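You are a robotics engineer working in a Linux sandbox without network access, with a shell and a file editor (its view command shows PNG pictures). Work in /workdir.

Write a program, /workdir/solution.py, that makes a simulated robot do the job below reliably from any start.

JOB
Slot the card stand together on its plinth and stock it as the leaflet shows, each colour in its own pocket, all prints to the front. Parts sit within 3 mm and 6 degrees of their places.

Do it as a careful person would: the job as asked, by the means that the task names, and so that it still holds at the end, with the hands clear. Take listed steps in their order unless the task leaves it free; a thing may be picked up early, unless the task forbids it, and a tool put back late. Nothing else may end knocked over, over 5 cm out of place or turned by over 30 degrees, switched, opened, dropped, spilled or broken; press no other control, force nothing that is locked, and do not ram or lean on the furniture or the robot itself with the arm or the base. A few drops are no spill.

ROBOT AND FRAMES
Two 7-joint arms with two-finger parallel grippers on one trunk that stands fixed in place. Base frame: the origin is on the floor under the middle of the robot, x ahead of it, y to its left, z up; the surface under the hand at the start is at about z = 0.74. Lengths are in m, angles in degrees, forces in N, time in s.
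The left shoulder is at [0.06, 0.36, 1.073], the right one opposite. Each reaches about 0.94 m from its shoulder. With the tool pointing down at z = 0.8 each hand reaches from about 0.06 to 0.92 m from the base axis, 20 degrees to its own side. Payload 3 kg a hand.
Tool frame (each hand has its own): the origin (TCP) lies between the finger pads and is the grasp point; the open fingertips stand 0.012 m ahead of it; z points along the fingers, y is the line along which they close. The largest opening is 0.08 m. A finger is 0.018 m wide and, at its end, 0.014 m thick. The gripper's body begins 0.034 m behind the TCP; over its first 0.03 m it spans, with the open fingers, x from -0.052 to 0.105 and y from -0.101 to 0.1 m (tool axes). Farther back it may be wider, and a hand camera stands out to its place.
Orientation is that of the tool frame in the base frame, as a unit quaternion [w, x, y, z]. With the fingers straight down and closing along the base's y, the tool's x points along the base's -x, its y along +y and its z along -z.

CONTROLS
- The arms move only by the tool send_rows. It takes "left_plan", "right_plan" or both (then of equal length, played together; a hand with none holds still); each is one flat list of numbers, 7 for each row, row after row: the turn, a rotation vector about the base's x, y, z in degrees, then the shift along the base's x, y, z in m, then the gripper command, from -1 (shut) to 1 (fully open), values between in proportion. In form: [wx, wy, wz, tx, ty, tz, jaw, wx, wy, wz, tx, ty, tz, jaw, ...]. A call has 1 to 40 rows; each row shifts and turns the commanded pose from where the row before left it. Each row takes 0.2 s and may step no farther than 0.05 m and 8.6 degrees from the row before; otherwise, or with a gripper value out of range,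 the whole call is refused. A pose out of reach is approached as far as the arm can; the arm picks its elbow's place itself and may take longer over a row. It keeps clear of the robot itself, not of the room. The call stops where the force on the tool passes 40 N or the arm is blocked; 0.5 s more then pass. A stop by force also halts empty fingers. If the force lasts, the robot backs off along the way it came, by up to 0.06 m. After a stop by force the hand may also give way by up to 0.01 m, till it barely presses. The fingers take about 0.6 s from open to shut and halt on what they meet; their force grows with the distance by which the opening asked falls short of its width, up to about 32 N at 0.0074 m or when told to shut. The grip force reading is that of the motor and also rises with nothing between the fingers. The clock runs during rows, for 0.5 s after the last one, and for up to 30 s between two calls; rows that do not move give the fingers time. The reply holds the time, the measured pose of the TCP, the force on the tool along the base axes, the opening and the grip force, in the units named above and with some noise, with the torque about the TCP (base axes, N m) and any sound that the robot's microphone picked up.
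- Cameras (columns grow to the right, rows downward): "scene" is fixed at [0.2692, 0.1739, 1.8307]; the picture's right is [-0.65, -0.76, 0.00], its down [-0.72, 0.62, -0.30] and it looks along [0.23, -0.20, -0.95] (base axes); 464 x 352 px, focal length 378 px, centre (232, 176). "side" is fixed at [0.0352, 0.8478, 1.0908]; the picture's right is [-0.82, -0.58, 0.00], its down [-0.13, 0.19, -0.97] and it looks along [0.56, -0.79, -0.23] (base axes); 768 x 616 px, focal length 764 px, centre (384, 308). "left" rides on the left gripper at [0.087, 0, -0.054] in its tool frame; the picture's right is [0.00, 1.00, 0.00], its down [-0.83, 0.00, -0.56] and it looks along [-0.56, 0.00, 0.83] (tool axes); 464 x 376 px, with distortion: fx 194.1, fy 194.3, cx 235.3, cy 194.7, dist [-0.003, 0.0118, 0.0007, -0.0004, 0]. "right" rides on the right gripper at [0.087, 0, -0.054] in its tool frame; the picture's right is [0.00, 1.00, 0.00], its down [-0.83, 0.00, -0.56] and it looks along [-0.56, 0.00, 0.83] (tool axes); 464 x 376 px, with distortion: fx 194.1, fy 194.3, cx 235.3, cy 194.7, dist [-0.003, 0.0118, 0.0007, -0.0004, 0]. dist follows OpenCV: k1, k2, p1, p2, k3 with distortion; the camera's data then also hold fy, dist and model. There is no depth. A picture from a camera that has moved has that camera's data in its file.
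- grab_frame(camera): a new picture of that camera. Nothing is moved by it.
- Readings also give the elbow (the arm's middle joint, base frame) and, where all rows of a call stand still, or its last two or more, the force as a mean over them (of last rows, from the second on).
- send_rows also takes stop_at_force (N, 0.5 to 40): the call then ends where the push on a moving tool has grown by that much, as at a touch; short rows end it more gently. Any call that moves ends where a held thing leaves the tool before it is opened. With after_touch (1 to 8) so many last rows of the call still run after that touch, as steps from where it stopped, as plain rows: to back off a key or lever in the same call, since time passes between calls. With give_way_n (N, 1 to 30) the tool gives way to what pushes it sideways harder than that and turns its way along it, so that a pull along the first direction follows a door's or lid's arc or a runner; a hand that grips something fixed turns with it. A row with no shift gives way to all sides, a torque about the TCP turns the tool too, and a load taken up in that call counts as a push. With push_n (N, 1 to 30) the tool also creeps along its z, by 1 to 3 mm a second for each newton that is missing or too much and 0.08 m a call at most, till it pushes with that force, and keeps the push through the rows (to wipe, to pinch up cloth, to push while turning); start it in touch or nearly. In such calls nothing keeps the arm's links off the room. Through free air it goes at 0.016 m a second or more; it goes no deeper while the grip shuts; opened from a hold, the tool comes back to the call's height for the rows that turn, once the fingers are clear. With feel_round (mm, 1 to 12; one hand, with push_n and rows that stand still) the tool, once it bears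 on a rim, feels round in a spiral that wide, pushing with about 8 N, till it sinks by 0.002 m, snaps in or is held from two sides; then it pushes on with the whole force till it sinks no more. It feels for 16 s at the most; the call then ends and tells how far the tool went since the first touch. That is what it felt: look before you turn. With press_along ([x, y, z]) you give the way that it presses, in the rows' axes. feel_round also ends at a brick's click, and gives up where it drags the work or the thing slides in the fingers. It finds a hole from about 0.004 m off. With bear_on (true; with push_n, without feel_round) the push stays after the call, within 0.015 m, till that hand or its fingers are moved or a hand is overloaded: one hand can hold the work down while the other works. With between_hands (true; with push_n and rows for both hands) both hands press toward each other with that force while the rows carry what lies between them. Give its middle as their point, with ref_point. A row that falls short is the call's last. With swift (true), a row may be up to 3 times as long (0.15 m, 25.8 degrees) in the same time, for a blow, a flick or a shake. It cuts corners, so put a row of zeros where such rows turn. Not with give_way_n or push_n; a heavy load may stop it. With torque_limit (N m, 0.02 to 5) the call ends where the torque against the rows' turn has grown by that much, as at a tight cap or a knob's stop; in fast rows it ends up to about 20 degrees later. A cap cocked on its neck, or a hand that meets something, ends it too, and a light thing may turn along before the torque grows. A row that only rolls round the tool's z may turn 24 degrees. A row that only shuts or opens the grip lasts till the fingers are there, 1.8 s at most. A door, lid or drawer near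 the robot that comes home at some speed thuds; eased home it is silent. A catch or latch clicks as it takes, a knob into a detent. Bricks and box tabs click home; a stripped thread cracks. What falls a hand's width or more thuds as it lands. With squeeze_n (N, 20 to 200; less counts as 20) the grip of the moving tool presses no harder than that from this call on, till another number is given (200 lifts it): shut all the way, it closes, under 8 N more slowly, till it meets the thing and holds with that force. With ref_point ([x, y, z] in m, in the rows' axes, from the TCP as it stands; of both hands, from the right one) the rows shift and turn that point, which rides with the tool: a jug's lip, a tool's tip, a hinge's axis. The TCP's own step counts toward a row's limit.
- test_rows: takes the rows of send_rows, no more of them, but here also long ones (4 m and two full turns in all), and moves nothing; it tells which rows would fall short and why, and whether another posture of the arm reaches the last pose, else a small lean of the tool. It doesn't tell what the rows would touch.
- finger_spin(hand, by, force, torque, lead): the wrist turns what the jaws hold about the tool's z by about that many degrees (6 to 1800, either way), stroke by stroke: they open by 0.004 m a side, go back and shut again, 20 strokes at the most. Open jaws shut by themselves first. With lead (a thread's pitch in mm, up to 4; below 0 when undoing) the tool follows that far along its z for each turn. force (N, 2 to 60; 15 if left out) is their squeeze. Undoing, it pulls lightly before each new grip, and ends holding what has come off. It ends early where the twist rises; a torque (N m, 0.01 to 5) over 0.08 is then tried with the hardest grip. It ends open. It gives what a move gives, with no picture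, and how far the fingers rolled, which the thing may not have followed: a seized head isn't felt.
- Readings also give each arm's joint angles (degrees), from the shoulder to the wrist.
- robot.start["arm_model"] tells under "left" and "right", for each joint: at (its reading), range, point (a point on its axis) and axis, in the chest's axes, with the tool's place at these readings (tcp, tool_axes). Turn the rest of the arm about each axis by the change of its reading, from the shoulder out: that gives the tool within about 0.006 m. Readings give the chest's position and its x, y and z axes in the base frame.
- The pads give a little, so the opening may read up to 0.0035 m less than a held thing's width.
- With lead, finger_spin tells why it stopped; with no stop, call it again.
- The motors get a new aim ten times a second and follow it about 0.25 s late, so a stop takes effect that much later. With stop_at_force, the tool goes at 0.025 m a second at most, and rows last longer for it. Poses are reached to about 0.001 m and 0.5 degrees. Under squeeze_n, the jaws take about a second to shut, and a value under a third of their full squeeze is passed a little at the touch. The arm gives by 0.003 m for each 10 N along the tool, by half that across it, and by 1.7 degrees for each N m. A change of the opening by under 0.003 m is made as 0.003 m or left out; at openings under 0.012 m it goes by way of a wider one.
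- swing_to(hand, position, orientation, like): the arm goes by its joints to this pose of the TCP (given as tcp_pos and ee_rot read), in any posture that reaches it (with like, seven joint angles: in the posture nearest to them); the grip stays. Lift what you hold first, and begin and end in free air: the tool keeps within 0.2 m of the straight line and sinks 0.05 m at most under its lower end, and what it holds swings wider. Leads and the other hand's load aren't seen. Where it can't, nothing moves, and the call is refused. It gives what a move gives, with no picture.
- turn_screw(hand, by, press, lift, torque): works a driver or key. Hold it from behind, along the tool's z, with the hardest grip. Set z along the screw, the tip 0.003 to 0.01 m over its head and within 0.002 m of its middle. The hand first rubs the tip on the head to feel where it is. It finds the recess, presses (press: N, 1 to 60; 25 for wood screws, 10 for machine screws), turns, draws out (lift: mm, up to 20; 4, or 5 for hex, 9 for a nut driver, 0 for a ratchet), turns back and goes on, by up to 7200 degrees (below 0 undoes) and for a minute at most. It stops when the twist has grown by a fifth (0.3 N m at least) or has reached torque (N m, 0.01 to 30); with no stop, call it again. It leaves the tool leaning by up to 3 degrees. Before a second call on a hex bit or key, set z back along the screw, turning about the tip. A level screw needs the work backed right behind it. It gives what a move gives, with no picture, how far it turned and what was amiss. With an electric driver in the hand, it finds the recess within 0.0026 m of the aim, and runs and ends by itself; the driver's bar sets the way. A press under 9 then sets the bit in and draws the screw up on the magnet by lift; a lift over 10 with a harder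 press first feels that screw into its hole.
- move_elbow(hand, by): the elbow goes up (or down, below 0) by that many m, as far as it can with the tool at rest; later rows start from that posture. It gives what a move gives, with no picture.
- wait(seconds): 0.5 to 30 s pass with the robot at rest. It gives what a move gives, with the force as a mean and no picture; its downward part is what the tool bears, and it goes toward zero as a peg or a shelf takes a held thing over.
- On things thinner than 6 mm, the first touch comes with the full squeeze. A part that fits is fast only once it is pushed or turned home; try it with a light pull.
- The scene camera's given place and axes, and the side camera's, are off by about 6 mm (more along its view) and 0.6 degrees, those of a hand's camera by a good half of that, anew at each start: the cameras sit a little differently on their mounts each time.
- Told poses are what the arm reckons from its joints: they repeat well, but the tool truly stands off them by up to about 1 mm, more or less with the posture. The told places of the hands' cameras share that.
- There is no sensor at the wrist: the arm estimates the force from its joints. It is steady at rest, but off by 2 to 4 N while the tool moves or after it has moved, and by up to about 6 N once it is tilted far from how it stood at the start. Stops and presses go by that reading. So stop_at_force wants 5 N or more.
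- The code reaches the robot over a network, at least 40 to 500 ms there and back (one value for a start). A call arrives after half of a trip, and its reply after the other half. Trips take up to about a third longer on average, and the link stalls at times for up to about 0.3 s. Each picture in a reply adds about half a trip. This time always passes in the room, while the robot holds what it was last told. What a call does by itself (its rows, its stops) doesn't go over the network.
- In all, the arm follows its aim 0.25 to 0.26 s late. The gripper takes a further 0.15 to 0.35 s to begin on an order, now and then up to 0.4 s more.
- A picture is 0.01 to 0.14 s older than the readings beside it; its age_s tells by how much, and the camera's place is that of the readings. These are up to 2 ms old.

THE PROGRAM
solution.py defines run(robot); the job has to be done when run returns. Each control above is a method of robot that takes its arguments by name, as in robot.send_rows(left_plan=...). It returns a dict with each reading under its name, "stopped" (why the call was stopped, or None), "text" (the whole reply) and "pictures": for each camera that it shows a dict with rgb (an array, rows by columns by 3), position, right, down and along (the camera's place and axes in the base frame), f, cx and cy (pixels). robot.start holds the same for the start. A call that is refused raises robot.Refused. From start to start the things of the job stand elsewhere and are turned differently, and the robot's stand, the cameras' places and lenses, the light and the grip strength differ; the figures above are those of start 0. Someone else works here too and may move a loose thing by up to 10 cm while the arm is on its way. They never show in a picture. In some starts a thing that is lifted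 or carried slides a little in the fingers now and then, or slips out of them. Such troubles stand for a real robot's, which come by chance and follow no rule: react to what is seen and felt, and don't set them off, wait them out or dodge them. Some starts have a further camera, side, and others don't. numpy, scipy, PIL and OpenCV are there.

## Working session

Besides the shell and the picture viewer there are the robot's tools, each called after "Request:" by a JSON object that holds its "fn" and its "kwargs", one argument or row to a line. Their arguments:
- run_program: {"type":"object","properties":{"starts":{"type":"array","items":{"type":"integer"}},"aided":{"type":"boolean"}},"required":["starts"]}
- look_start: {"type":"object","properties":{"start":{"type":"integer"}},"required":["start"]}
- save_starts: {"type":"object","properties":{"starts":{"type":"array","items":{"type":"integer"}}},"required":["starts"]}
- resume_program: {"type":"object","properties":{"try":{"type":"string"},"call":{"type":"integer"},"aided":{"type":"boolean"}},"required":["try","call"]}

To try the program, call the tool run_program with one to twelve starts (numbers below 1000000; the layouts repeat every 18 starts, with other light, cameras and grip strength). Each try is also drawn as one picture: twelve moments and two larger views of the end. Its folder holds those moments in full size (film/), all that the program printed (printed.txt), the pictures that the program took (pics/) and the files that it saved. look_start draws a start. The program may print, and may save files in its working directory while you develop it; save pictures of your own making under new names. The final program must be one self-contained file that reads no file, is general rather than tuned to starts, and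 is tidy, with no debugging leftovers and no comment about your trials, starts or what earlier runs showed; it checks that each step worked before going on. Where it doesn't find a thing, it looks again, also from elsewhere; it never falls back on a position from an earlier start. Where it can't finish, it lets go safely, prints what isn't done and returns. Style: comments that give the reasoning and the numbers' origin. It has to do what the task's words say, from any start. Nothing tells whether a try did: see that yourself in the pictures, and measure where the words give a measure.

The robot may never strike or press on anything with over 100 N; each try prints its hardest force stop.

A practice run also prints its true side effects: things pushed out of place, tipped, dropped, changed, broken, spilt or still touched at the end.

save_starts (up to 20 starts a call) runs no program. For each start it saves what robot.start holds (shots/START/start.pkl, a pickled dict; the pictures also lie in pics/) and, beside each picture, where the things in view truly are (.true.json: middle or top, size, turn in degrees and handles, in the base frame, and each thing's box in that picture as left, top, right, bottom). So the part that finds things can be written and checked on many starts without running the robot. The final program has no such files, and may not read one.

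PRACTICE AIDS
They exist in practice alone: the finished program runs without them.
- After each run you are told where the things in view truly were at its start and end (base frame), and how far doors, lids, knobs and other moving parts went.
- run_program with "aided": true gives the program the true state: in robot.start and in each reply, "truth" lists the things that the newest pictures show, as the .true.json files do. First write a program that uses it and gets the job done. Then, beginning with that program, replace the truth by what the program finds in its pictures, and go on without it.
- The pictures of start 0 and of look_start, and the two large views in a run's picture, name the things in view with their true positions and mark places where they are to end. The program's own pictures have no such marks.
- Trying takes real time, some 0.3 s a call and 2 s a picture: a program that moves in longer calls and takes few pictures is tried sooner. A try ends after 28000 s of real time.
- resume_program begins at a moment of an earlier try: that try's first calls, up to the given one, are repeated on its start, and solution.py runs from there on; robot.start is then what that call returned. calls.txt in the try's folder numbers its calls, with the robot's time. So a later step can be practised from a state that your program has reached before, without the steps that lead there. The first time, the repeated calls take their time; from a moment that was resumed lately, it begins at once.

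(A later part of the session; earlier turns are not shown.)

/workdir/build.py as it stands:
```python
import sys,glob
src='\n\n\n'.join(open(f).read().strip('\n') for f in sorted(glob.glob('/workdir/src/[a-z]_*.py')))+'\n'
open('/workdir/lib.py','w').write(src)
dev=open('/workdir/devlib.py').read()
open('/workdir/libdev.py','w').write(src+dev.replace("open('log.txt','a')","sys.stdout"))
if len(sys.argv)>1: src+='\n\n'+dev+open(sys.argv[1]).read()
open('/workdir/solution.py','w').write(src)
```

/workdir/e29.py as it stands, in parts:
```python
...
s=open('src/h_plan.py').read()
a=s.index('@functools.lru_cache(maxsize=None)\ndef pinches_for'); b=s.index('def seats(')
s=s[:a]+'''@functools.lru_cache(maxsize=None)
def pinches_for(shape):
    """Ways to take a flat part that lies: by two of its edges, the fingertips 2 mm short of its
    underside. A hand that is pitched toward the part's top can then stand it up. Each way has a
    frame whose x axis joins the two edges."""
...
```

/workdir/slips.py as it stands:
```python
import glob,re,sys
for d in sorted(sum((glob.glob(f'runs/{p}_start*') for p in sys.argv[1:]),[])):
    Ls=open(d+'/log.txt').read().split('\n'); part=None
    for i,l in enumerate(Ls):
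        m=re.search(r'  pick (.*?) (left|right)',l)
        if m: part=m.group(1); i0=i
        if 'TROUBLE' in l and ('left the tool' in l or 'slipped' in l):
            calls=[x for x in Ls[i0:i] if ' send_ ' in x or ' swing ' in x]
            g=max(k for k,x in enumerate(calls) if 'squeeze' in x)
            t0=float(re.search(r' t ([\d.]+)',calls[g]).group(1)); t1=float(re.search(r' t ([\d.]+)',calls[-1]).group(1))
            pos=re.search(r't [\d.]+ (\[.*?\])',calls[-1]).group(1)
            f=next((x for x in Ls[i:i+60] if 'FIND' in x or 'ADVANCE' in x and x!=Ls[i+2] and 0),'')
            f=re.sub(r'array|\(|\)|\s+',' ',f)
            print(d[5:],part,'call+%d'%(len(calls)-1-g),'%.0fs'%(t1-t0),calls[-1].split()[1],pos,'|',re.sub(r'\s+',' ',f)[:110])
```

Request:
{"fn": "run_program", "kwargs": {
  "starts": [112,113,114,115,116,117,118,119,120,121,122,123]
}}

```text
start 112: the program ran to its end; ended at 1784 s after 807 calls; force stops 0; side effects: none; picture: runs/056_start112/film.png
truly, at the start (base frame, m): card stand plinth middle [0.472, -0.012, 0.748], turned -88.0 degrees; price sign middle [0.31, 0.23, 0.77], turned -78.0 degrees; low cross board middle [0.354, 0.239, 0.777], turned -78.0 degrees; cross board middle [0.398, 0.248, 0.792], turned -78.0 degrees; cross board middle [0.442, 0.258, 0.792], turned -78.0 degrees; tall cross board middle [0.486, 0.267, 0.797], turned -78.0 degrees; stepped cheek middle [0.53, 0.276, 0.802], turned -78.0 degrees; stepped cheek middle [0.574, 0.285, 0.802], turned -78.0 degrees; pocket shelf middle [0.293, -0.37, 0.778], turned 79.0 degrees; pocket shelf middle [0.359, -0.321, 0.778], turned -90.0 degrees; pocket shelf middle [0.418, -0.322, 0.778], turned -90.0 degrees; note card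 pack middle [0.615, -0.512, 0.752], turned -136.0 degrees; note card pack middle [0.678, -0.275, 0.752], turned 70.0 degrees; note card pack middle [0.476, -0.378, 0.798], turned -90.0 degrees; note card pack middle [0.675, -0.382, 0.752], turned 69.0 degrees; note card pack middle [0.53, -0.204, 0.798], turned 104.0 degrees
truly, at the end (base frame, m): card stand plinth middle [0.472, -0.012, 0.748], turned -88.0 degrees; price sign middle [0.398, -0.015, 0.767], turned -88.0 degrees; low cross board middle [0.429, -0.014, 0.787], turned -88.0 degrees; cross board middle [0.465, -0.012, 0.802], turned -88.0 degrees; cross board middle [0.501, -0.011, 0.832], turned -88.0 degrees; tall cross board middle [0.537, -0.01, 0.867], turned -88.0 degrees; stepped cheek middle [0.486, -0.082, 0.799], turned 2.0 degrees; stepped cheek middle [0.481, 0.058, 0.799], turned 2.0 degrees; pocket shelf middle [0.448, -0.014, 0.812], turned -88.0 degrees; pocket shelf middle [0.484, -0.011, 0.842], turned 92.0 degrees; pocket shelf middle [0.519, -0.011, 0.872], turned 92.0 degrees; note card pack middle [0.445, 0.031, 0.837], turned -87.0 degrees; note card pack middle [0.449, -0.058, 0.837], turned -88.0 degrees; note card pack middle [0.482, 0.032, 0.867], turned -88.0 degrees; note card pack middle [0.485, -0.056, 0.867], turned -88.0 degrees; note card pack middle [0.517, 0.033, 0.897], turned -87.0 degrees

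start 113: the program ran to its end; ended at 1214 s after 699 calls; force stops 0; side effects: none; picture: runs/056_start113/film.png
truly, at the start (base frame, m): card stand plinth middle [0.457, -0.013, 0.748], turned -92.0 degrees; price sign middle [0.316, 0.361, 0.77], turned -100.0 degrees; low cross board middle [0.36, 0.353, 0.777], turned -100.0 degrees; cross board middle [0.404, 0.346, 0.792], turned -100.0 degrees; cross board middle [0.449, 0.338, 0.792], turned -100.0 degrees; tall cross board middle [0.493, 0.33, 0.797], turned -100.0 degrees; stepped cheek middle [0.537, 0.322, 0.802], turned -100.0 degrees; stepped cheek middle [0.582, 0.314, 0.802], turned -100.0 degrees; pocket shelf middle [0.295, -0.26, 0.778], turned -90.0 degrees; pocket shelf middle [0.354, -0.26, 0.778], turned -90.0 degrees; pocket shelf middle [0.413, -0.26, 0.778], turned -90.0 degrees; note card pack middle [0.543, -0.445, 0.752], turned -151.0 degrees; note card pack middle [0.568, -0.195, 0.798], turned 90.0 degrees; note card pack middle [0.395, -0.415, 0.79], turned 42.0 degrees; note card pack middle [0.652, -0.329, 0.79], turned 127.0 degrees; note card pack middle [0.528, -0.204, 0.798], turned -90.0 degrees
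truly, at the end (base frame, m): card stand plinth middle [0.457, -0.013, 0.748], turned -92.0 degrees; price sign middle [0.384, -0.011, 0.767], turned -92.0 degrees; low cross board middle [0.415, -0.012, 0.787], turned -92.0 degrees; cross board middle [0.451, -0.013, 0.802], turned 88.0 degrees; cross board middle [0.487, -0.014, 0.832], turned 88.0 degrees; tall cross board middle [0.523, -0.015, 0.867], turned 88.0 degrees; stepped cheek middle [0.466, -0.083, 0.799], turned -2.0 degrees; stepped cheek middle [0.471, 0.057, 0.799], turned -2.0 degrees; pocket shelf middle [0.468, -0.014, 0.842], turned -92.0 degrees; pocket shelf middle [0.505, -0.014, 0.872], turned 89.0 degrees; pocket shelf middle [0.433, -0.013, 0.812], turned -92.0 degrees; note card pack middle [0.434, 0.031, 0.837], turned -92.0 degrees; note card pack middle [0.43, -0.055, 0.837], turned -92.0 degrees; note card pack middle [0.47, 0.032, 0.867], turned -92.0 degrees; note card pack middle [0.467, -0.057, 0.867], turned -93.0 degrees; note card pack middle [0.506, 0.028, 0.897], turned -92.0 degrees

start 114: the program ran to its end; ended at 1347 s after 679 calls; force stops 0; side effects: none; picture: runs/056_start114/film.png
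truly, at the start (base frame, m): card stand plinth middle [0.571, 0.018, 0.748], turned -87.0 degrees; price sign middle [0.414, 0.271, 0.77], turned -74.0 degrees; low cross board middle [0.457, 0.283, 0.777], turned -74.0 degrees; cross board middle [0.5, 0.296, 0.792], turned -74.0 degrees; cross board middle [0.544, 0.308, 0.792], turned -74.0 degrees; tall cross board middle [0.587, 0.321, 0.797], turned -74.0 degrees; stepped cheek middle [0.63, 0.333, 0.802], turned -74.0 degrees; stepped cheek middle [0.673, 0.346, 0.802], turned -74.0 degrees; pocket shelf middle [0.395, -0.26, 0.778], turned -90.0 degrees; pocket shelf middle [0.454, -0.26, 0.778], turned -90.0 degrees; pocket shelf middle [0.513, -0.26, 0.778], turned -90.0 degrees; note card pack middle [0.746, -0.39, 0.79], turned 136.0 degrees; note card pack middle [0.766, -0.283, 0.79], turned 149.0 degrees; note card pack middle [0.572, -0.316, 0.798], turned -90.0 degrees; note card pack middle [0.724, -0.161, 0.796], turned -163.0 degrees; note card pack middle [0.628, -0.204, 0.798], turned -90.0 degrees
truly, at the end (base frame, m): card stand plinth middle [0.571, 0.018, 0.748], turned -87.0 degrees; price sign middle [0.497, 0.014, 0.767], turned -87.0 degrees; low cross board middle [0.528, 0.015, 0.787], turned -87.0 degrees; cross board middle [0.564, 0.017, 0.802], turned -87.0 degrees; cross board middle [0.6, 0.019, 0.832], turned -87.0 degrees; tall cross board middle [0.636, 0.022, 0.867], turned -86.0 degrees; stepped cheek middle [0.586, -0.051, 0.799], turned 3.0 degrees; stepped cheek middle [0.578, 0.088, 0.799], turned 3.0 degrees; pocket shelf middle [0.546, 0.017, 0.812], turned 93.0 degrees; pocket shelf middle [0.618, 0.021, 0.872], turned -87.0 degrees; pocket shelf middle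 [0.582, 0.018, 0.842], turned -87.0 degrees; note card pack middle [0.544, 0.06, 0.837], turned -87.0 degrees; note card pack middle [0.547, -0.029, 0.837], turned -86.0 degrees; note card pack middle [0.579, 0.062, 0.867], turned -86.0 degrees; note card pack middle [0.583, -0.026, 0.867], turned -87.0 degrees; note card pack middle [0.614, 0.065, 0.897], turned -87.0 degrees

start 115: the program ran to its end; ended at 1169 s after 680 calls; force stops 0; side effects: none; picture: runs/056_start115/film.png
truly, at the start (base frame, m): card stand plinth middle [0.458, -0.002, 0.748], turned -102.0 degrees; price sign middle [0.315, 0.293, 0.77], turned -76.0 degrees; low cross board middle [0.358, 0.304, 0.777], turned -76.0 degrees; cross board middle [0.402, 0.314, 0.792], turned -76.0 degrees; cross board middle [0.446, 0.325, 0.792], turned -76.0 degrees; tall cross board middle [0.489, 0.336, 0.797], turned -76.0 degrees; stepped cheek middle [0.533, 0.347, 0.802], turned -76.0 degrees; stepped cheek middle [0.577, 0.357, 0.802], turned -76.0 degrees; pocket shelf middle [0.295, -0.31, 0.778], turned -90.0 degrees; pocket shelf middle [0.354, -0.31, 0.778], turned -90.0 degrees; pocket shelf middle [0.413, -0.31, 0.778], turned -90.0 degrees; note card pack middle [0.539, -0.397, 0.798], turned 96.0 degrees; note card pack middle [0.587, -0.335, 0.798], turned -81.0 degrees; note card pack middle [0.472, -0.366, 0.798], turned -90.0 degrees; note card pack middle [0.738, -0.367, 0.79], turned 32.0 degrees; note card pack middle [0.528, -0.254, 0.798], turned -90.0 degrees
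truly, at the end (base frame, m): card stand plinth middle [0.458, -0.003, 0.748], turned -102.0 degrees; price sign middle [0.386, 0.013, 0.767], turned -103.0 degrees; low cross board middle [0.417, 0.006, 0.787], turned -103.0 degrees; cross board middle [0.452, -0.001, 0.802], turned -102.0 degrees; cross board middle [0.487, -0.009, 0.832], turned -102.0 degrees; tall cross board middle [0.522, -0.017, 0.867], turned -102.0 degrees; stepped cheek middle [0.454, -0.074, 0.799], turned -12.0 degrees; stepped cheek middle [0.484, 0.063, 0.799], turned -12.0 degrees; pocket shelf middle [0.469, -0.005, 0.842], turned 78.0 degrees; pocket shelf middle [0.504, -0.013, 0.872], turned 78.0 degrees; pocket shelf middle [0.434, 0.003, 0.812], turned -103.0 degrees; note card pack middle [0.443, 0.046, 0.837], turned -102.0 degrees; note card pack middle [0.425, -0.041, 0.837], turned -102.0 degrees; note card pack middle [0.478, 0.037, 0.867], turned -102.0 degrees; note card pack middle [0.46, -0.048, 0.867], turned -102.0 degrees; note card pack middle [0.514, 0.029, 0.897], turned -103.0 degrees

start 116: the program ran to its end; ended at 1505 s after 746 calls; force stops 0; side effects: none; picture: runs/056_start116/film.png
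truly, at the start (base frame, m): card stand plinth middle [0.457, 0.035, 0.748], turned -95.0 degrees; price sign middle [0.324, 0.374, 0.77], turned -91.0 degrees; low cross board middle [0.369, 0.373, 0.777], turned -91.0 degrees; cross board middle [0.414, 0.372, 0.792], turned -91.0 degrees; cross board middle [0.459, 0.371, 0.792], turned -91.0 degrees; tall cross board middle [0.504, 0.369, 0.797], turned -91.0 degrees; stepped cheek middle [0.549, 0.368, 0.802], turned -91.0 degrees; stepped cheek middle [0.594, 0.367, 0.802], turned -91.0 degrees; pocket shelf middle [0.288, -0.308, 0.778], turned -89.0 degrees; pocket shelf middle [0.354, -0.26, 0.778], turned -90.0 degrees; pocket shelf middle [0.417, -0.24, 0.778], turned -79.0 degrees; note card pack middle [0.547, -0.447, 0.79], turned -71.0 degrees; note card pack middle [0.67, -0.212, 0.752], turned 98.0 degrees; note card pack middle [0.472, -0.316, 0.798], turned -90.0 degrees; note card pack middle [0.551, -0.111, 0.79], turned 180.0 degrees; note card pack middle [0.528, -0.204, 0.798], turned -90.0 degrees
truly, at the end (base frame, m): card stand plinth middle [0.458, 0.035, 0.748], turned -95.0 degrees; price sign middle [0.384, 0.042, 0.767], turned -95.0 degrees; low cross board middle [0.416, 0.039, 0.787], turned -95.0 degrees; cross board middle [0.452, 0.036, 0.802], turned 85.0 degrees; cross board middle [0.488, 0.033, 0.832], turned 85.0 degrees; tall cross board middle [0.523, 0.03, 0.867], turned 85.0 degrees; stepped cheek middle [0.463, -0.036, 0.799], turned -5.0 degrees; stepped cheek middle [0.475, 0.104, 0.799], turned -5.0 degrees; pocket shelf middle [0.434, 0.036, 0.812], turned 85.0 degrees; pocket shelf middle [0.505, 0.031, 0.872], turned -95.0 degrees; pocket shelf middle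 [0.47, 0.033, 0.842], turned -95.0 degrees; note card pack middle [0.438, 0.08, 0.837], turned -95.0 degrees; note card pack middle [0.431, -0.007, 0.837], turned -95.0 degrees; note card pack middle [0.474, 0.078, 0.867], turned -95.0 degrees; note card pack middle [0.466, -0.01, 0.867], turned -95.0 degrees; note card pack middle [0.509, 0.074, 0.897], turned -95.0 degrees

start 117: the program ran to its end; ended at 1081 s after 628 calls; force stops 0; side effects: none; picture: runs/056_start117/film.png
truly, at the start (base frame, m): card stand plinth middle [0.514, 0.102, 0.748], turned -87.0 degrees; price sign middle [0.358, 0.397, 0.77], turned -99.0 degrees; low cross board middle [0.403, 0.39, 0.777], turned -99.0 degrees; cross board middle [0.447, 0.383, 0.792], turned -99.0 degrees; cross board middle [0.492, 0.376, 0.792], turned -99.0 degrees; tall cross board middle [0.536, 0.369, 0.797], turned -99.0 degrees; stepped cheek middle [0.581, 0.362, 0.802], turned -99.0 degrees; stepped cheek middle [0.625, 0.356, 0.802], turned -99.0 degrees; pocket shelf middle [0.329, -0.284, 0.778], turned 105.0 degrees; pocket shelf middle [0.404, -0.26, 0.778], turned -90.0 degrees; pocket shelf middle [0.463, -0.26, 0.778], turned -90.0 degrees; note card pack middle [0.552, -0.443, 0.79], turned -148.0 degrees; note card pack middle [0.642, -0.18, 0.798], turned 139.0 degrees; note card pack middle [0.522, -0.316, 0.798], turned -90.0 degrees; note card pack middle [0.653, -0.297, 0.798], turned 14.0 degrees; note card pack middle [0.578, -0.204, 0.798], turned -90.0 degrees
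truly, at the end (base frame, m): card stand plinth middle [0.514, 0.102, 0.748], turned -87.0 degrees; price sign middle [0.44, 0.099, 0.767], turned -87.0 degrees; low cross board middle [0.471, 0.1, 0.787], turned -87.0 degrees; cross board middle [0.507, 0.101, 0.802], turned -87.0 degrees; cross board middle [0.543, 0.103, 0.832], turned -87.0 degrees; tall cross board middle [0.579, 0.105, 0.867], turned -87.0 degrees; stepped cheek middle [0.529, 0.032, 0.799], turned 3.0 degrees; stepped cheek middle [0.522, 0.172, 0.799], turned 3.0 degrees; pocket shelf middle [0.489, 0.101, 0.812], turned -88.0 degrees; pocket shelf middle [0.561, 0.104, 0.872], turned 93.0 degrees; pocket shelf middle [0.526, 0.102, 0.842], turned -87.0 degrees; note card pack middle [0.487, 0.144, 0.837], turned -87.0 degrees; note card pack middle [0.491, 0.056, 0.837], turned -87.0 degrees; note card pack middle [0.523, 0.146, 0.867], turned -86.0 degrees; note card pack middle [0.528, 0.058, 0.867], turned -87.0 degrees; note card pack middle [0.559, 0.147, 0.897], turned -88.0 degrees

start 118: the program ran to its end; ended at 1021 s after 639 calls; force stops 0; side effects: none; picture: runs/056_start118/film.png
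truly, at the start (base frame, m): card stand plinth middle [0.508, 0.081, 0.748], turned -93.0 degrees; price sign middle [0.382, 0.449, 0.77], turned -100.0 degrees; low cross board middle [0.427, 0.441, 0.777], turned -100.0 degrees; cross board middle [0.471, 0.434, 0.792], turned -100.0 degrees; cross board middle [0.515, 0.426, 0.792], turned -100.0 degrees; tall cross board middle [0.56, 0.419, 0.797], turned -100.0 degrees; stepped cheek middle [0.604, 0.411, 0.802], turned -100.0 degrees; stepped cheek middle [0.648, 0.404, 0.802], turned -100.0 degrees; pocket shelf middle [0.319, -0.251, 0.777], turned -106.0 degrees; pocket shelf middle [0.404, -0.21, 0.778], turned -90.0 degrees; pocket shelf middle [0.463, -0.21, 0.778], turned -90.0 degrees; note card pack middle [0.579, -0.221, 0.798], turned -107.0 degrees; note card pack middle [0.619, -0.06, 0.79], turned 4.0 degrees; note card pack middle [0.522, -0.266, 0.798], turned -90.0 degrees; note card pack middle [0.704, -0.221, 0.756], turned 142.0 degrees; note card pack middle [0.592, -0.132, 0.798], turned -153.0 degrees
truly, at the end (base frame, m): card stand plinth middle [0.508, 0.081, 0.748], turned -93.0 degrees; price sign middle [0.434, 0.084, 0.767], turned -93.0 degrees; low cross board middle [0.466, 0.083, 0.787], turned 87.0 degrees; cross board middle [0.502, 0.081, 0.802], turned -93.0 degrees; cross board middle [0.538, 0.079, 0.832], turned -93.0 degrees; tall cross board middle [0.574, 0.078, 0.867], turned -93.0 degrees; stepped cheek middle [0.516, 0.01, 0.799], turned -3.0 degrees; stepped cheek middle [0.523, 0.15, 0.799], turned -3.0 degrees; pocket shelf middle [0.483, 0.082, 0.812], turned 87.0 degrees; pocket shelf middle [0.556, 0.079, 0.872], turned 87.0 degrees; pocket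 shelf middle [0.519, 0.081, 0.842], turned -93.0 degrees; note card pack middle [0.485, 0.127, 0.837], turned -93.0 degrees; note card pack middle [0.481, 0.037, 0.837], turned -93.0 degrees; note card pack middle [0.522, 0.124, 0.867], turned -93.0 degrees; note card pack middle [0.518, 0.037, 0.867], turned -93.0 degrees; note card pack middle [0.557, 0.121, 0.897], turned -93.0 degrees

start 119: the program ran to its end; ended at 1466 s after 738 calls; force stops 0; side effects: none; picture: runs/056_start119/film.png
truly, at the start (base frame, m): card stand plinth middle [0.508, 0.077, 0.748], turned -92.0 degrees; price sign middle [0.371, 0.397, 0.77], turned -105.0 degrees; low cross board middle [0.415, 0.385, 0.777], turned -105.0 degrees; cross board middle [0.458, 0.374, 0.792], turned -105.0 degrees; cross board middle [0.502, 0.362, 0.792], turned -105.0 degrees; tall cross board middle [0.545, 0.35, 0.797], turned -105.0 degrees; stepped cheek middle [0.589, 0.339, 0.802], turned -105.0 degrees; stepped cheek middle [0.632, 0.327, 0.802], turned -105.0 degrees; pocket shelf middle [0.345, -0.21, 0.778], turned -90.0 degrees; pocket shelf middle [0.404, -0.21, 0.778], turned -90.0 degrees; pocket shelf middle [0.463, -0.21, 0.778], turned -90.0 degrees; note card pack middle [0.555, -0.375, 0.765], turned -55.0 degrees; note card pack middle [0.641, -0.176, 0.798], turned 122.0 degrees; note card pack middle [0.457, -0.4, 0.752], turned 163.0 degrees; note card pack middle [0.77, -0.279, 0.79], turned -70.0 degrees; note card pack middle [0.578, -0.154, 0.798], turned -90.0 degrees
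truly, at the end (base frame, m): card stand plinth middle [0.508, 0.077, 0.748], turned -92.0 degrees; price sign middle [0.434, 0.08, 0.767], turned -92.0 degrees; low cross board middle [0.465, 0.078, 0.787], turned 88.0 degrees; cross board middle [0.501, 0.077, 0.802], turned 88.0 degrees; cross board middle [0.537, 0.076, 0.832], turned 88.0 degrees; tall cross board middle [0.573, 0.075, 0.867], turned 88.0 degrees; stepped cheek middle [0.517, 0.007, 0.799], turned -2.0 degrees; stepped cheek middle [0.521, 0.147, 0.799], turned -2.0 degrees; pocket shelf middle [0.519, 0.077, 0.842], turned 88.0 degrees; pocket shelf middle [0.555, 0.076, 0.872], turned 88.0 degrees; pocket shelf middle [0.483, 0.078, 0.812], turned -92.0 degrees; note card pack middle [0.485, 0.121, 0.837], turned -92.0 degrees; note card pack middle [0.482, 0.034, 0.837], turned -93.0 degrees; note card pack middle [0.52, 0.121, 0.867], turned -92.0 degrees; note card pack middle [0.517, 0.032, 0.867], turned -93.0 degrees; note card pack middle [0.557, 0.118, 0.897], turned -93.0 degrees

start 120: the program ran to its end; ended at 1041 s after 622 calls; force stops 0; side effects: none; picture: runs/056_start120/film.png
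truly, at the start (base frame, m): card stand plinth middle [0.57, -0.022, 0.748], turned -84.0 degrees; price sign middle [0.435, 0.31, 0.77], turned -100.0 degrees; low cross board middle [0.479, 0.302, 0.777], turned -100.0 degrees; cross board middle [0.523, 0.294, 0.792], turned -100.0 degrees; cross board middle [0.568, 0.286, 0.792], turned -100.0 degrees; tall cross board middle [0.612, 0.278, 0.797], turned -100.0 degrees; stepped cheek middle [0.656, 0.27, 0.802], turned -100.0 degrees; stepped cheek middle [0.7, 0.263, 0.802], turned -100.0 degrees; pocket shelf middle [0.395, -0.31, 0.778], turned -90.0 degrees; pocket shelf middle [0.454, -0.31, 0.778], turned -90.0 degrees; pocket shelf middle [0.513, -0.31, 0.778], turned -90.0 degrees; note card pack middle [0.669, -0.458, 0.79], turned -157.0 degrees; note card pack middle [0.739, -0.328, 0.79], turned -100.0 degrees; note card pack middle [0.558, -0.473, 0.79], turned -146.0 degrees; note card pack middle [0.648, -0.355, 0.798], turned -131.0 degrees; note card pack middle [0.615, -0.132, 0.764], turned 7.0 degrees
truly, at the end (base frame, m): card stand plinth middle [0.571, -0.022, 0.748], turned -84.0 degrees; price sign middle [0.497, -0.03, 0.767], turned -84.0 degrees; low cross board middle [0.528, -0.026, 0.787], turned 96.0 degrees; cross board middle [0.564, -0.023, 0.802], turned 96.0 degrees; cross board middle [0.6, -0.019, 0.832], turned -84.0 degrees; tall cross board middle [0.636, -0.016, 0.867], turned -84.0 degrees; stepped cheek middle [0.589, -0.091, 0.799], turned 6.0 degrees; stepped cheek middle [0.575, 0.049, 0.799], turned 6.0 degrees; pocket shelf middle [0.546, -0.024, 0.812], turned 96.0 degrees; pocket shelf middle [0.617, -0.017, 0.872], turned -84.0 degrees; pocket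 shelf middle [0.582, -0.02, 0.842], turned -84.0 degrees; note card pack middle [0.541, 0.018, 0.837], turned -84.0 degrees; note card pack middle [0.55, -0.069, 0.837], turned -84.0 degrees; note card pack middle [0.577, 0.022, 0.867], turned -84.0 degrees; note card pack middle [0.586, -0.066, 0.867], turned -84.0 degrees; note card pack middle [0.613, 0.025, 0.897], turned -85.0 degrees

start 121: the program ran to its end; ended at 1281 s after 715 calls; force stops 0; side effects: none; picture: runs/056_start121/film.png
truly, at the start (base frame, m): card stand plinth middle [0.516, 0.065, 0.748], turned -90.0 degrees; price sign middle [0.387, 0.319, 0.77], turned -77.0 degrees; low cross board middle [0.431, 0.329, 0.777], turned -77.0 degrees; cross board middle [0.475, 0.339, 0.792], turned -77.0 degrees; cross board middle [0.519, 0.349, 0.792], turned -77.0 degrees; tall cross board middle [0.563, 0.359, 0.797], turned -77.0 degrees; stepped cheek middle [0.607, 0.369, 0.802], turned -77.0 degrees; stepped cheek middle [0.65, 0.378, 0.802], turned -77.0 degrees; pocket shelf middle [0.304, -0.164, 0.774], turned -97.0 degrees; pocket shelf middle [0.404, -0.21, 0.778], turned -90.0 degrees; pocket shelf middle [0.463, -0.21, 0.778], turned -90.0 degrees; note card pack middle [0.598, -0.399, 0.752], turned -133.0 degrees; note card pack middle [0.701, -0.143, 0.768], turned -89.0 degrees; note card pack middle [0.522, -0.266, 0.798], turned -90.0 degrees; note card pack middle [0.733, -0.25, 0.79], turned 60.0 degrees; note card pack middle [0.578, -0.154, 0.798], turned -90.0 degrees
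truly, at the end (base frame, m): card stand plinth middle [0.515, 0.065, 0.748], turned -90.0 degrees; price sign middle [0.441, 0.066, 0.767], turned -90.0 degrees; low cross board middle [0.472, 0.065, 0.787], turned -90.0 degrees; cross board middle [0.509, 0.066, 0.802], turned -90.0 degrees; cross board middle [0.545, 0.066, 0.832], turned -90.0 degrees; tall cross board middle [0.581, 0.066, 0.867], turned -90.0 degrees; stepped cheek middle [0.527, -0.004, 0.799], turned 0.0 degrees; stepped cheek middle [0.526, 0.136, 0.799], turned 0.0 degrees; pocket shelf middle [0.563, 0.065, 0.872], turned 90.0 degrees; pocket shelf middle [0.527, 0.066, 0.842], turned 90.0 degrees; pocket shelf middle [0.492, 0.065, 0.812], turned -90.0 degrees; note card pack middle [0.491, 0.11, 0.837], turned -89.0 degrees; note card pack middle [0.491, 0.021, 0.837], turned -90.0 degrees; note card pack middle [0.526, 0.109, 0.867], turned -89.0 degrees; note card pack middle [0.527, 0.023, 0.867], turned -90.0 degrees; note card pack middle [0.563, 0.11, 0.897], turned -90.0 degrees

start 122: the program ran to its end; ended at 1209 s after 700 calls; force stops 0; side effects: none; picture: runs/056_start122/film.png
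truly, at the start (base frame, m): card stand plinth middle [0.602, 0.127, 0.748], turned -89.0 degrees; price sign middle [0.461, 0.448, 0.77], turned -105.0 degrees; low cross board middle [0.504, 0.437, 0.777], turned -105.0 degrees; cross board middle [0.548, 0.425, 0.792], turned -105.0 degrees; cross board middle [0.591, 0.413, 0.792], turned -105.0 degrees; tall cross board middle [0.635, 0.401, 0.797], turned -105.0 degrees; stepped cheek middle [0.678, 0.389, 0.802], turned -105.0 degrees; stepped cheek middle [0.721, 0.377, 0.802], turned -105.0 degrees; pocket shelf middle [0.445, -0.21, 0.778], turned -90.0 degrees; pocket shelf middle [0.496, -0.255, 0.778], turned 88.0 degrees; pocket shelf middle [0.563, -0.21, 0.778], turned -90.0 degrees; note card pack middle [0.678, -0.266, 0.798], turned -90.0 degrees; note card pack middle [0.753, -0.095, 0.798], turned -170.0 degrees; note card pack middle [0.622, -0.266, 0.798], turned -90.0 degrees; note card pack middle [0.75, -0.223, 0.798], turned 110.0 degrees; note card pack middle [0.678, -0.154, 0.798], turned -90.0 degrees
truly, at the end (base frame, m): card stand plinth middle [0.603, 0.127, 0.748], turned -89.0 degrees; price sign middle [0.529, 0.125, 0.767], turned -88.0 degrees; low cross board middle [0.56, 0.125, 0.787], turned -89.0 degrees; cross board middle [0.596, 0.126, 0.802], turned -89.0 degrees; cross board middle [0.632, 0.127, 0.832], turned -89.0 degrees; tall cross board middle [0.668, 0.128, 0.867], turned -89.0 degrees; stepped cheek middle [0.616, 0.057, 0.799], turned 1.0 degrees; stepped cheek middle [0.612, 0.197, 0.799], turned 1.0 degrees; pocket shelf middle [0.614, 0.127, 0.842], turned 91.0 degrees; pocket shelf middle [0.65, 0.128, 0.872], turned -89.0 degrees; pocket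 shelf middle [0.578, 0.127, 0.812], turned -89.0 degrees; note card pack middle [0.577, 0.17, 0.837], turned -89.0 degrees; note card pack middle [0.579, 0.083, 0.837], turned -90.0 degrees; note card pack middle [0.612, 0.17, 0.867], turned -89.0 degrees; note card pack middle [0.615, 0.082, 0.867], turned -88.0 degrees; note card pack middle [0.65, 0.172, 0.897], turned -88.0 degrees

start 123: the program ran to its end; ended at 1259 s after 721 calls; force stops 0; side effects: none; picture: runs/056_start123/film.png
truly, at the start (base frame, m): card stand plinth middle [0.5, -0.017, 0.748], turned -106.0 degrees; price sign middle [0.38, 0.258, 0.77], turned -92.0 degrees; low cross board middle [0.425, 0.256, 0.777], turned -92.0 degrees; cross board middle [0.47, 0.254, 0.792], turned -92.0 degrees; cross board middle [0.515, 0.252, 0.792], turned -92.0 degrees; tall cross board middle [0.56, 0.25, 0.797], turned -92.0 degrees; stepped cheek middle [0.605, 0.248, 0.802], turned -92.0 degrees; stepped cheek middle [0.65, 0.246, 0.802], turned -92.0 degrees; pocket shelf middle [0.345, -0.31, 0.778], turned -90.0 degrees; pocket shelf middle [0.404, -0.31, 0.778], turned -90.0 degrees; pocket shelf middle [0.463, -0.31, 0.778], turned -90.0 degrees; note card pack middle [0.578, -0.366, 0.798], turned -90.0 degrees; note card pack middle [0.65, -0.219, 0.798], turned -47.0 degrees; note card pack middle [0.522, -0.366, 0.798], turned -90.0 degrees; note card pack middle [0.725, -0.383, 0.752], turned -127.0 degrees; note card pack middle [0.578, -0.254, 0.798], turned -90.0 degrees
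truly, at the end (base frame, m): card stand plinth middle [0.5, -0.018, 0.748], turned -106.0 degrees; price sign middle [0.429, 0.002, 0.767], turned -106.0 degrees; low cross board middle [0.459, -0.006, 0.787], turned -106.0 degrees; cross board middle [0.494, -0.016, 0.802], turned -106.0 degrees; cross board middle [0.529, -0.026, 0.832], turned -106.0 degrees; tall cross board middle [0.563, -0.036, 0.867], turned -106.0 degrees; stepped cheek middle [0.492, -0.088, 0.799], turned -16.0 degrees; stepped cheek middle [0.53, 0.046, 0.799], turned -16.0 degrees; pocket shelf middle [0.477, -0.011, 0.812], turned 74.0 degrees; pocket shelf middle [0.545, -0.03, 0.872], turned 74.0 degrees; pocket shelf middle [0.511, -0.02, 0.842], turned -106.0 degrees; note card pack middle [0.489, 0.032, 0.837], turned -106.0 degrees; note card pack middle [0.464, -0.053, 0.837], turned -106.0 degrees; note card pack middle [0.523, 0.02, 0.867], turned -106.0 degrees; note card pack middle [0.498, -0.064, 0.867], turned -106.0 degrees; note card pack middle [0.558, 0.011, 0.897], turned -107.0 degrees
```

```bash
cd /workdir && cat chk.py | head -40; cat vend.py; ls runs/056_start112; python slips.py 056 2>&1 | tail -30
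```

```text
# chk.py RUN 'start: plinth x y yaw  pink x y  yellow ... green' lines on stdin (mm) -> true vs measured pack errors
import sys,re,numpy as np
E=[]
for line in sys.stdin:
    n,*v=line.split(); v=np.array(v,float); p=v[:2]; P=v[3:].reshape(-1,2); a=np.radians(v[2]); R=np.array([[np.cos(a),-np.sin(a)],[np.sin(a),np.cos(a)]])
    e=(P-p)@R-np.array([[-44,-25],[44,-25],[-44,11],[44,11],[-44,47]])
    log=open(f'runs/{sys.argv[1]}_start{n}/log.txt').read(); out=[]
    for c,t in zip(('pink','yellow','blue','red','green'),e):
        m=np.array(re.findall(f'REL {c} pack \\[([^]]*)\\]',log)[-1].split(),float)[:2]; out.append('%4.1f,%4.1f(%4.1f,%4.1f)'%(*t,*m)); E.append([*t,*m])
    print(n,' '.join(out))
E=np.array(E); print('true sd',E[:,:2].std(0).round(2),'mean',E[:,:2].mean(0).round(2),'meas-true sd',(E[:,2:]-E[:,:2]).std(0).round(2),(E[:,2:]-E[:,:2]).mean(0).round(2))
import cv2,sys,glob,numpy as np
ims=[]
for r in sys.argv[1:]:
    f=sorted(glob.glob(f'runs/{r}/film/*'))[-1]; im=cv2.imread(f); print(f,im.shape)
    ims.append(cv2.resize(im,(560,int(560*im.shape[0]/im.shape[1]))))
h=max(i.shape[0] for i in ims); ims=[np.pad(i,((0,h-i.shape[0]),(0,0),(0,0))) for i in ims]
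if len(ims)%2: ims.append(0*ims[0])
cv2.imwrite('v/a.png',np.vstack([np.hstack(ims[i:i+2]) for i in range(0,len(ims),2)]))
calls.txt
film
film.png
log.txt
pics
printed.txt
s0055_adv_cheek1.pkl
s0055_survey.pkl
s0059_i_cheek1.pkl
s0076_m_cheek1.pkl
s0080_m_cheek1.pkl
s0086_adv_cheek2.pkl
s0086_m_cheek1.pkl
s0089_i_cheek2.pkl
s0105_m_cheek2.pkl
s0109_m_cheek2.pkl
s0115_adv_board1.pkl
s0115_m_cheek2.pkl
s0120_i_board1.pkl
s0137_m_board1.pkl
s0141_m_board1.pkl
s0147_adv_board2.pkl
s0147_m_board1.pkl
s0149_i_board2.pkl
s0171_m_board2.pkl
s0175_m_board2.pkl
s0181_adv_board3.pkl
s0181_m_board2.pkl
s0185_i_board3.pkl
s0204_m_board3.pkl
s0208_m_board3.pkl
s0214_adv_board4.pkl
s0214_m_board3.pkl
s0218_i_board4.pkl
s0237_m_board4.pkl
s0241_m_board4.pkl
s0247_adv_shelf1.pkl
s0247_m_board4.pkl
s0256_i_shelf1.pkl
s0273_m_shelf1.pkl
s0277_m_shelf1.pkl
s0283_adv_shelf2.pkl
s0283_m_shelf1.pkl
s0292_i_shelf2.pkl
s0310_m_shelf2.pkl
s0314_m_shelf2.pkl
s0320_adv_shelf3.pkl
s0320_m_shelf2.pkl
s0329_i_shelf3.pkl
s0349_m_shelf3.pkl
s0353_m_shelf3.pkl
s0359_adv_pricesign.pkl
s0359_m_shelf3.pkl
s0364_i_pricesign.pkl
s0379_m_pricesign.pkl
s0384_m_pricesign.pkl
s0388_m_pricesign.pkl
s0392_m_pricesign.pkl
s0394_adv_pinkpack.pkl
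s0394_i_pricesign.pkl
s0400_i_pinkpack.pkl
s0419_m_pinkpack.pkl
s0423_m_pinkpack.pkl
s0429_m_pinkpack.pkl
s0437_adv_yellowpack.pkl
s0437_m_pinkpack.pkl
s0443_i_yellowpack.pkl
s0452_rec.pkl
s0454_adv_yellowpack.pkl
s0460_about.pkl
s0464_i_yellowpack.pkl
s0479_adv_yellowpack.pkl
s0487_i_yellowpack.pkl
s0495_rec.pkl
s0497_adv_yellowpack.pkl
s0508_about.pkl
s0515_i_yellowpack.pkl
s0530_adv_yellowpack.pkl
s0538_i_yellowpack.pkl
s0554_m_yellowpack.pkl
s0558_m_yellowpack.pkl
s0564_adv_bluepack.pkl
s0564_m_yellowpack.pkl
s0569_i_bluepack.pkl
s0588_m_bluepack.pkl
s0592_m_bluepack.pkl
s0598_adv_redpack.pkl
s0598_m_bluepack.pkl
s0604_i_redpack.pkl
s0622_adv_redpack.pkl
s0629_i_redpack.pkl
s0647_adv_redpack.pkl
s0652_i_redpack.pkl
s0669_m_redpack.pkl
s0673_m_redpack.pkl
s0679_adv_greenpack.pkl
s0679_m_redpack.pkl
s0685_i_greenpack.pkl
s0702_m_greenpack.pkl
s0706_m_greenpack.pkl
s0712_adv_purplepack.pkl
s0712_m_greenpack.pkl
s0720_i_purplepack.pkl
s0735_adv_purplepack.pkl
s0739_i_purplepack.pkl
s0748_rec.pkl
s0750_adv_purplepack.pkl
s0757_about.pkl
s0761_i_purplepack.pkl
s0776_m_purplepack.pkl
s0780_m_purplepack.pkl
s0786_m_purplepack.pkl
s0794_m_purplepack.pkl
s0805_end.pkl
solution.py
056_start112 yellow pack call+2 4s send_ [ 654.2 -265.7  890.6] | [460] FIND yellow pack True [ 658.9 , -262.19, 756.53] , [-0.03, 1. , -0.07] 
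056_start112 yellow pack call+2 5s send_ [ 349.4 -270.  1032.8] | [508] FIND yellow pack True [ 348.96, -269.22, 759.27] , [-0. , 1. , 0.01] 
056_start112 purple pack call+3 5s swing [ 608.9 -148.6 1020.2] | [757] FIND purple pack True [ 618.62, -158.85, 789.76] , [-0.01, 0.02, 1. ] 
056_start114 cheek 1 call+2 4s send_ [638.8 298.6 963.7] | [75] FIND cheek 1 True [635.64, 309.58, 803.55] , [ 0., -0., 1.] 
056_start114 cheek 1 call+1 2s send_ [645.3 275.1 874.1] | [97] FIND cheek 1 True [636.32, 304.09, 813.58] , [0.01, 0. , 1. ] 
056_start121 purple pack call+1 1s send_ [ 522.4 -153.7  888. ] | [634] FIND purple pack True [ 524.57, -156.55, 797.84] , [0., 0., 1.] 
056_start123 board 3 call+1 2s send_ [514.6 252.5 861.9] | [208] FIND board 3 False 
056_start123 shelf 3 call+1 2s send_ [ 344.7 -310.   835.8] | [394] FIND shelf 3 True [ 346.35, -309.96, 778.13] , [ 0. , -0.02, 1. ] 
```

```bash
cd /workdir
python chk.py 056 <<'E'
112 472 -12 -88 445 31 449 -58 482 32 485 -56 517 33
113 457 -13 -92 434 31 430 -55 470 32 467 -57 506 28
114 571 18 -87 544 60 547 -29 579 62 583 -26 614 65
115 458 -3 -102.3 443 46 425 -41 478 37 460 -48 514 29
116 458 35 -95 438 80 431 -7 474 78 466 -10 509 74
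117 514 102 -87 487 144 491 56 523 146 528 58 559 147
118 508 81 -93 485 127 481 37 522 124 518 37 557 121
119 508 77 -92 485 121 482 34 520 121 517 32 557 118
120 571 -22 -84 541 18 550 -69 577 22 586 -66 613 25
121 515 65 -90 491 110 491 21 526 109 527 23 563 110
122 603 127 -89 577 170 579 83 612 170 615 82 650 172
123 500 -18 -106 489 32 464 -53 523 20 498 -64 558 11
E
cat runs/056*/printed.txt | head; ls runs/056_start112/film; python vend.py 056_start112 056_start113 056_start114 056_start115 056_start116 056_start117
```

```text
112  0.1,-0.5(-0.5,-0.0)  1.2, 0.4( 0.7,-0.3)  0.4, 0.5(-0.4,-0.3)  0.4, 0.5(-0.1,-0.1)  0.6,-0.5(-0.3,-0.2)
113  0.8, 0.5( 0.4,-0.1) -1.1,-0.5(-0.9,-0.6) -1.4, 0.4(-1.2, 0.1) -0.4, 0.5(-0.8,-0.2)  1.3, 0.5( 0.8,-0.4)
114  0.6, 0.2( 0.1, 0.2)  1.7,-1.4( 0.8,-1.0)  0.5,-0.7( 0.4,-0.1)  0.6,-1.3(-0.0,-0.9) -0.7,-1.6(-0.5,-0.2)
115 -0.7,-0.1(-0.3,-0.3)  0.2, 0.9(-0.3, 0.4)  0.7, 0.0( 0.3,-0.3) -0.5, 0.5(-0.4, 0.1)  0.8, 0.9(-0.1, 0.2)
116  0.9, 1.2( 1.0, 0.2)  0.2, 1.8( 0.5, 0.8) -0.2, 1.2(-0.4, 0.1)  0.1, 0.9( 0.0, 0.7)  0.7, 0.4(-0.7, 0.4)
117  0.6, 0.2(-0.4, 0.6)  0.7,-0.4( 0.4,-0.0)  0.5, 0.3(-0.5, 0.7)  0.7, 0.7(-0.4, 0.4)  1.4, 0.3(-0.2,-0.5)
118 -0.7,-0.4(-0.6,-0.7)  1.4, 0.3( 0.8,-0.1)  0.3, 0.7(-0.3, 0.7) -0.6, 1.3(-1.1, 0.3)  1.5,-0.2( 0.2,-0.0)
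119  0.8, 0.5( 0.6, 0.5) -0.1, 0.5(-1.1, 0.2) -0.4,-0.5(-0.8, 0.0)  0.7,-0.4( 0.0,-0.4)  1.3, 0.5( 0.6, 0.5)
120  1.1,-0.7( 0.8,-0.3)  0.5,-0.8( 0.8,-0.0)  0.9,-0.4( 0.1, 0.2)  1.3,-0.7( 0.1,-0.2)  1.6,-0.3( 0.2,-0.7)
121 -1.0, 1.0(-1.2, 0.5)  0.0, 1.0( 0.3, 0.5)  0.0, 0.0( 0.5,-0.5) -2.0, 1.0(-1.2, 0.1) -1.0, 1.0(-0.8, 0.3)
122  0.6,-0.2( 0.2, 0.5) -0.4, 0.2(-1.1, 0.0)  1.2,-1.3(-0.8,-0.5)  1.2, 0.2(-0.3, 0.7) -0.2, 0.8(-0.6, 0.4)
123 -1.0, 0.6(-0.4, 0.2) -0.4, 0.0(-0.9, 0.3)  1.1, 0.6( 0.1, 0.5)  0.8,-0.2( 0.3,-0.9)  0.1, 0.8(-0.7,-0.2)
true sd [0.82 0.71] mean [0.32 0.18] meas-true sd [0.57 0.56] [-0.47 -0.17]
00_0s.png
01_45s.png
02_79s.png
03_177s.png
04_283s.png
05_396s.png
06_611s.png
07_821s.png
08_1038s.png
09_1279s.png
10_1495s.png
11_1784s.png
runs/056_start112/film/11_1784s.png (400, 640, 3)
runs/056_start113/film/11_1214s.png (400, 640, 3)
runs/056_start114/film/11_1347s.png (400, 640, 3)
runs/056_start115/film/11_1169s.png (400, 640, 3)
runs/056_start116/film/11_1505s.png (400, 640, 3)
runs/056_start117/film/11_1081s.png (400, 640, 3)
```

View /workdir/runs/056_start112/film.png

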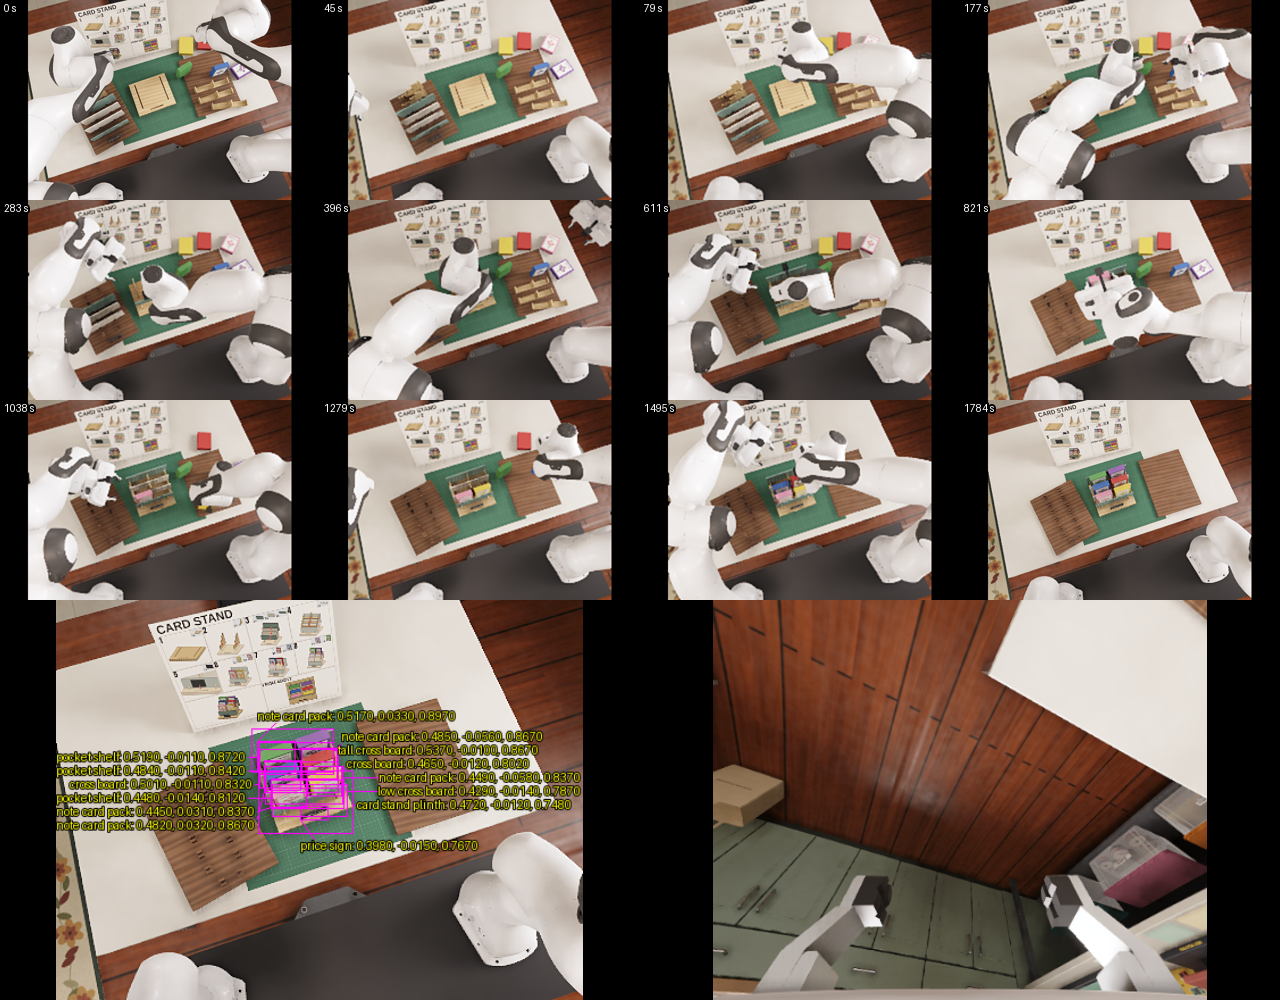

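```bash
cd /workdir && ls runs/056_start112/pics | tail -6 && cat > vfin.py <<'E'
# vfin.py RUN : the last hand-camera pictures of every start of a run, cropped round the stand
import cv2,sys,glob,numpy as np,re
ims=[]
for r in sorted(glob.glob(f'runs/{sys.argv[1]}_start*'),key=lambda s:int(s.split('start')[1])):
    fs=sorted(glob.glob(r+'/pics/*.png'),key=lambda f:int(re.findall(r'/(\d+)_',f)[-1]))
    fs=[f for f in fs if 'left' in f or 'right' in f][-int((sys.argv+['2'])[2]):]
    im=cv2.imread(fs[-1] if len(sys.argv)<4 else fs[0]); im=im[30:346,70:394].copy()
    cv2.putText(im,r.split('start')[1],(3,18),0,.6,(0,0,255),2); ims.append(im)
while len(ims)%4: ims.append(0*ims[0])
cv2.imwrite('v/a.png',np.vstack([np.hstack(ims[i:i+4]) for i in range(0,len(ims),4)]))
E
python vfin.py 056
```

```text
856_left.json
856_left.png
862_left.json
862_left.png
868_right.json
868_right.png
```

View /workdir/v/a.png

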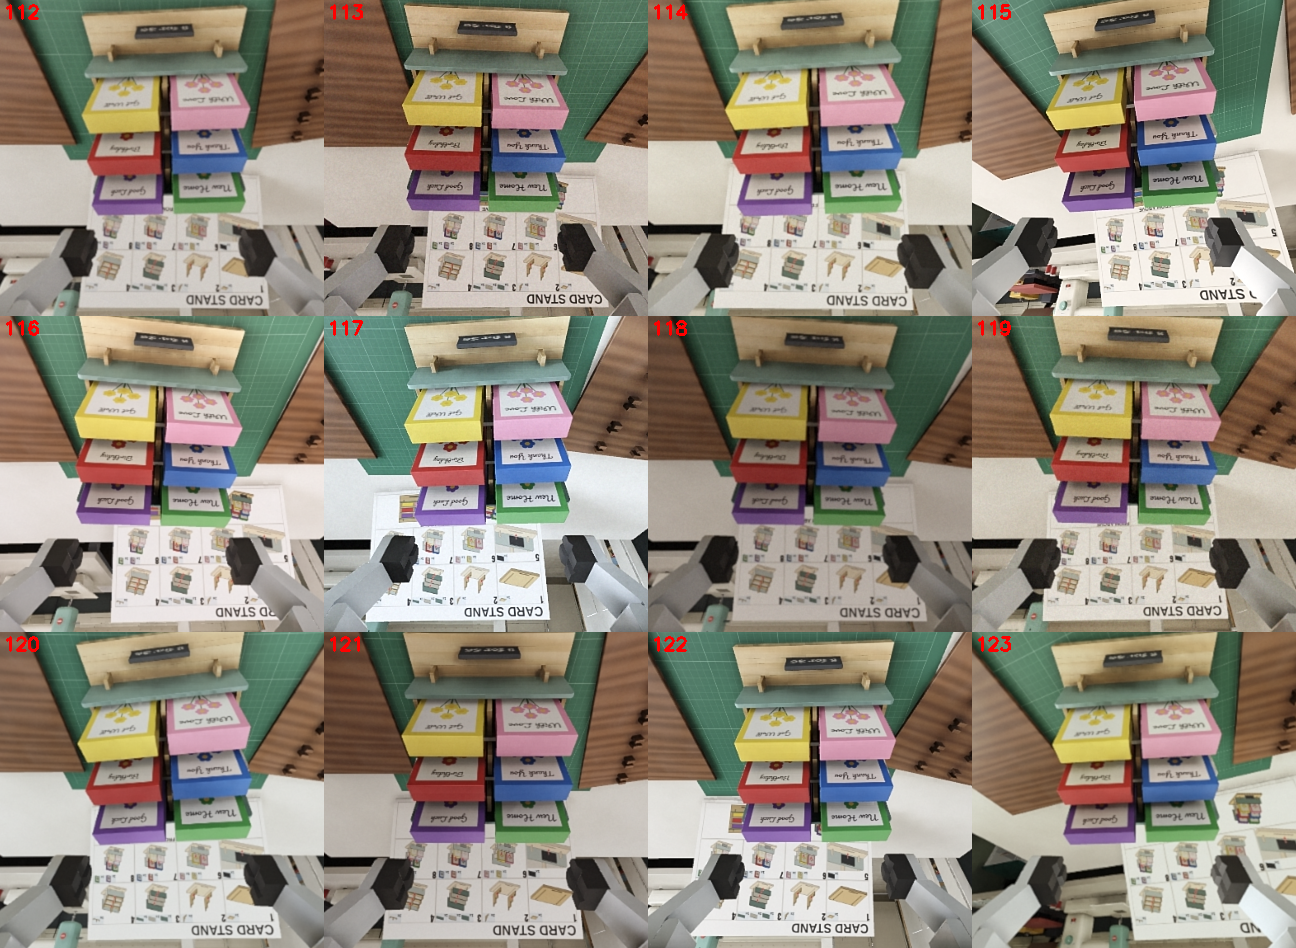

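```bash
cd /workdir && echo '{"seed":2,"until":"shelf","power":1.5,"drops":[[["board 1","board 2","board 3","board 4"],1,"drop"]]}' > drop.json && python build.py x11.py && cp -r src src_bak13
```

```text
(no output)
```

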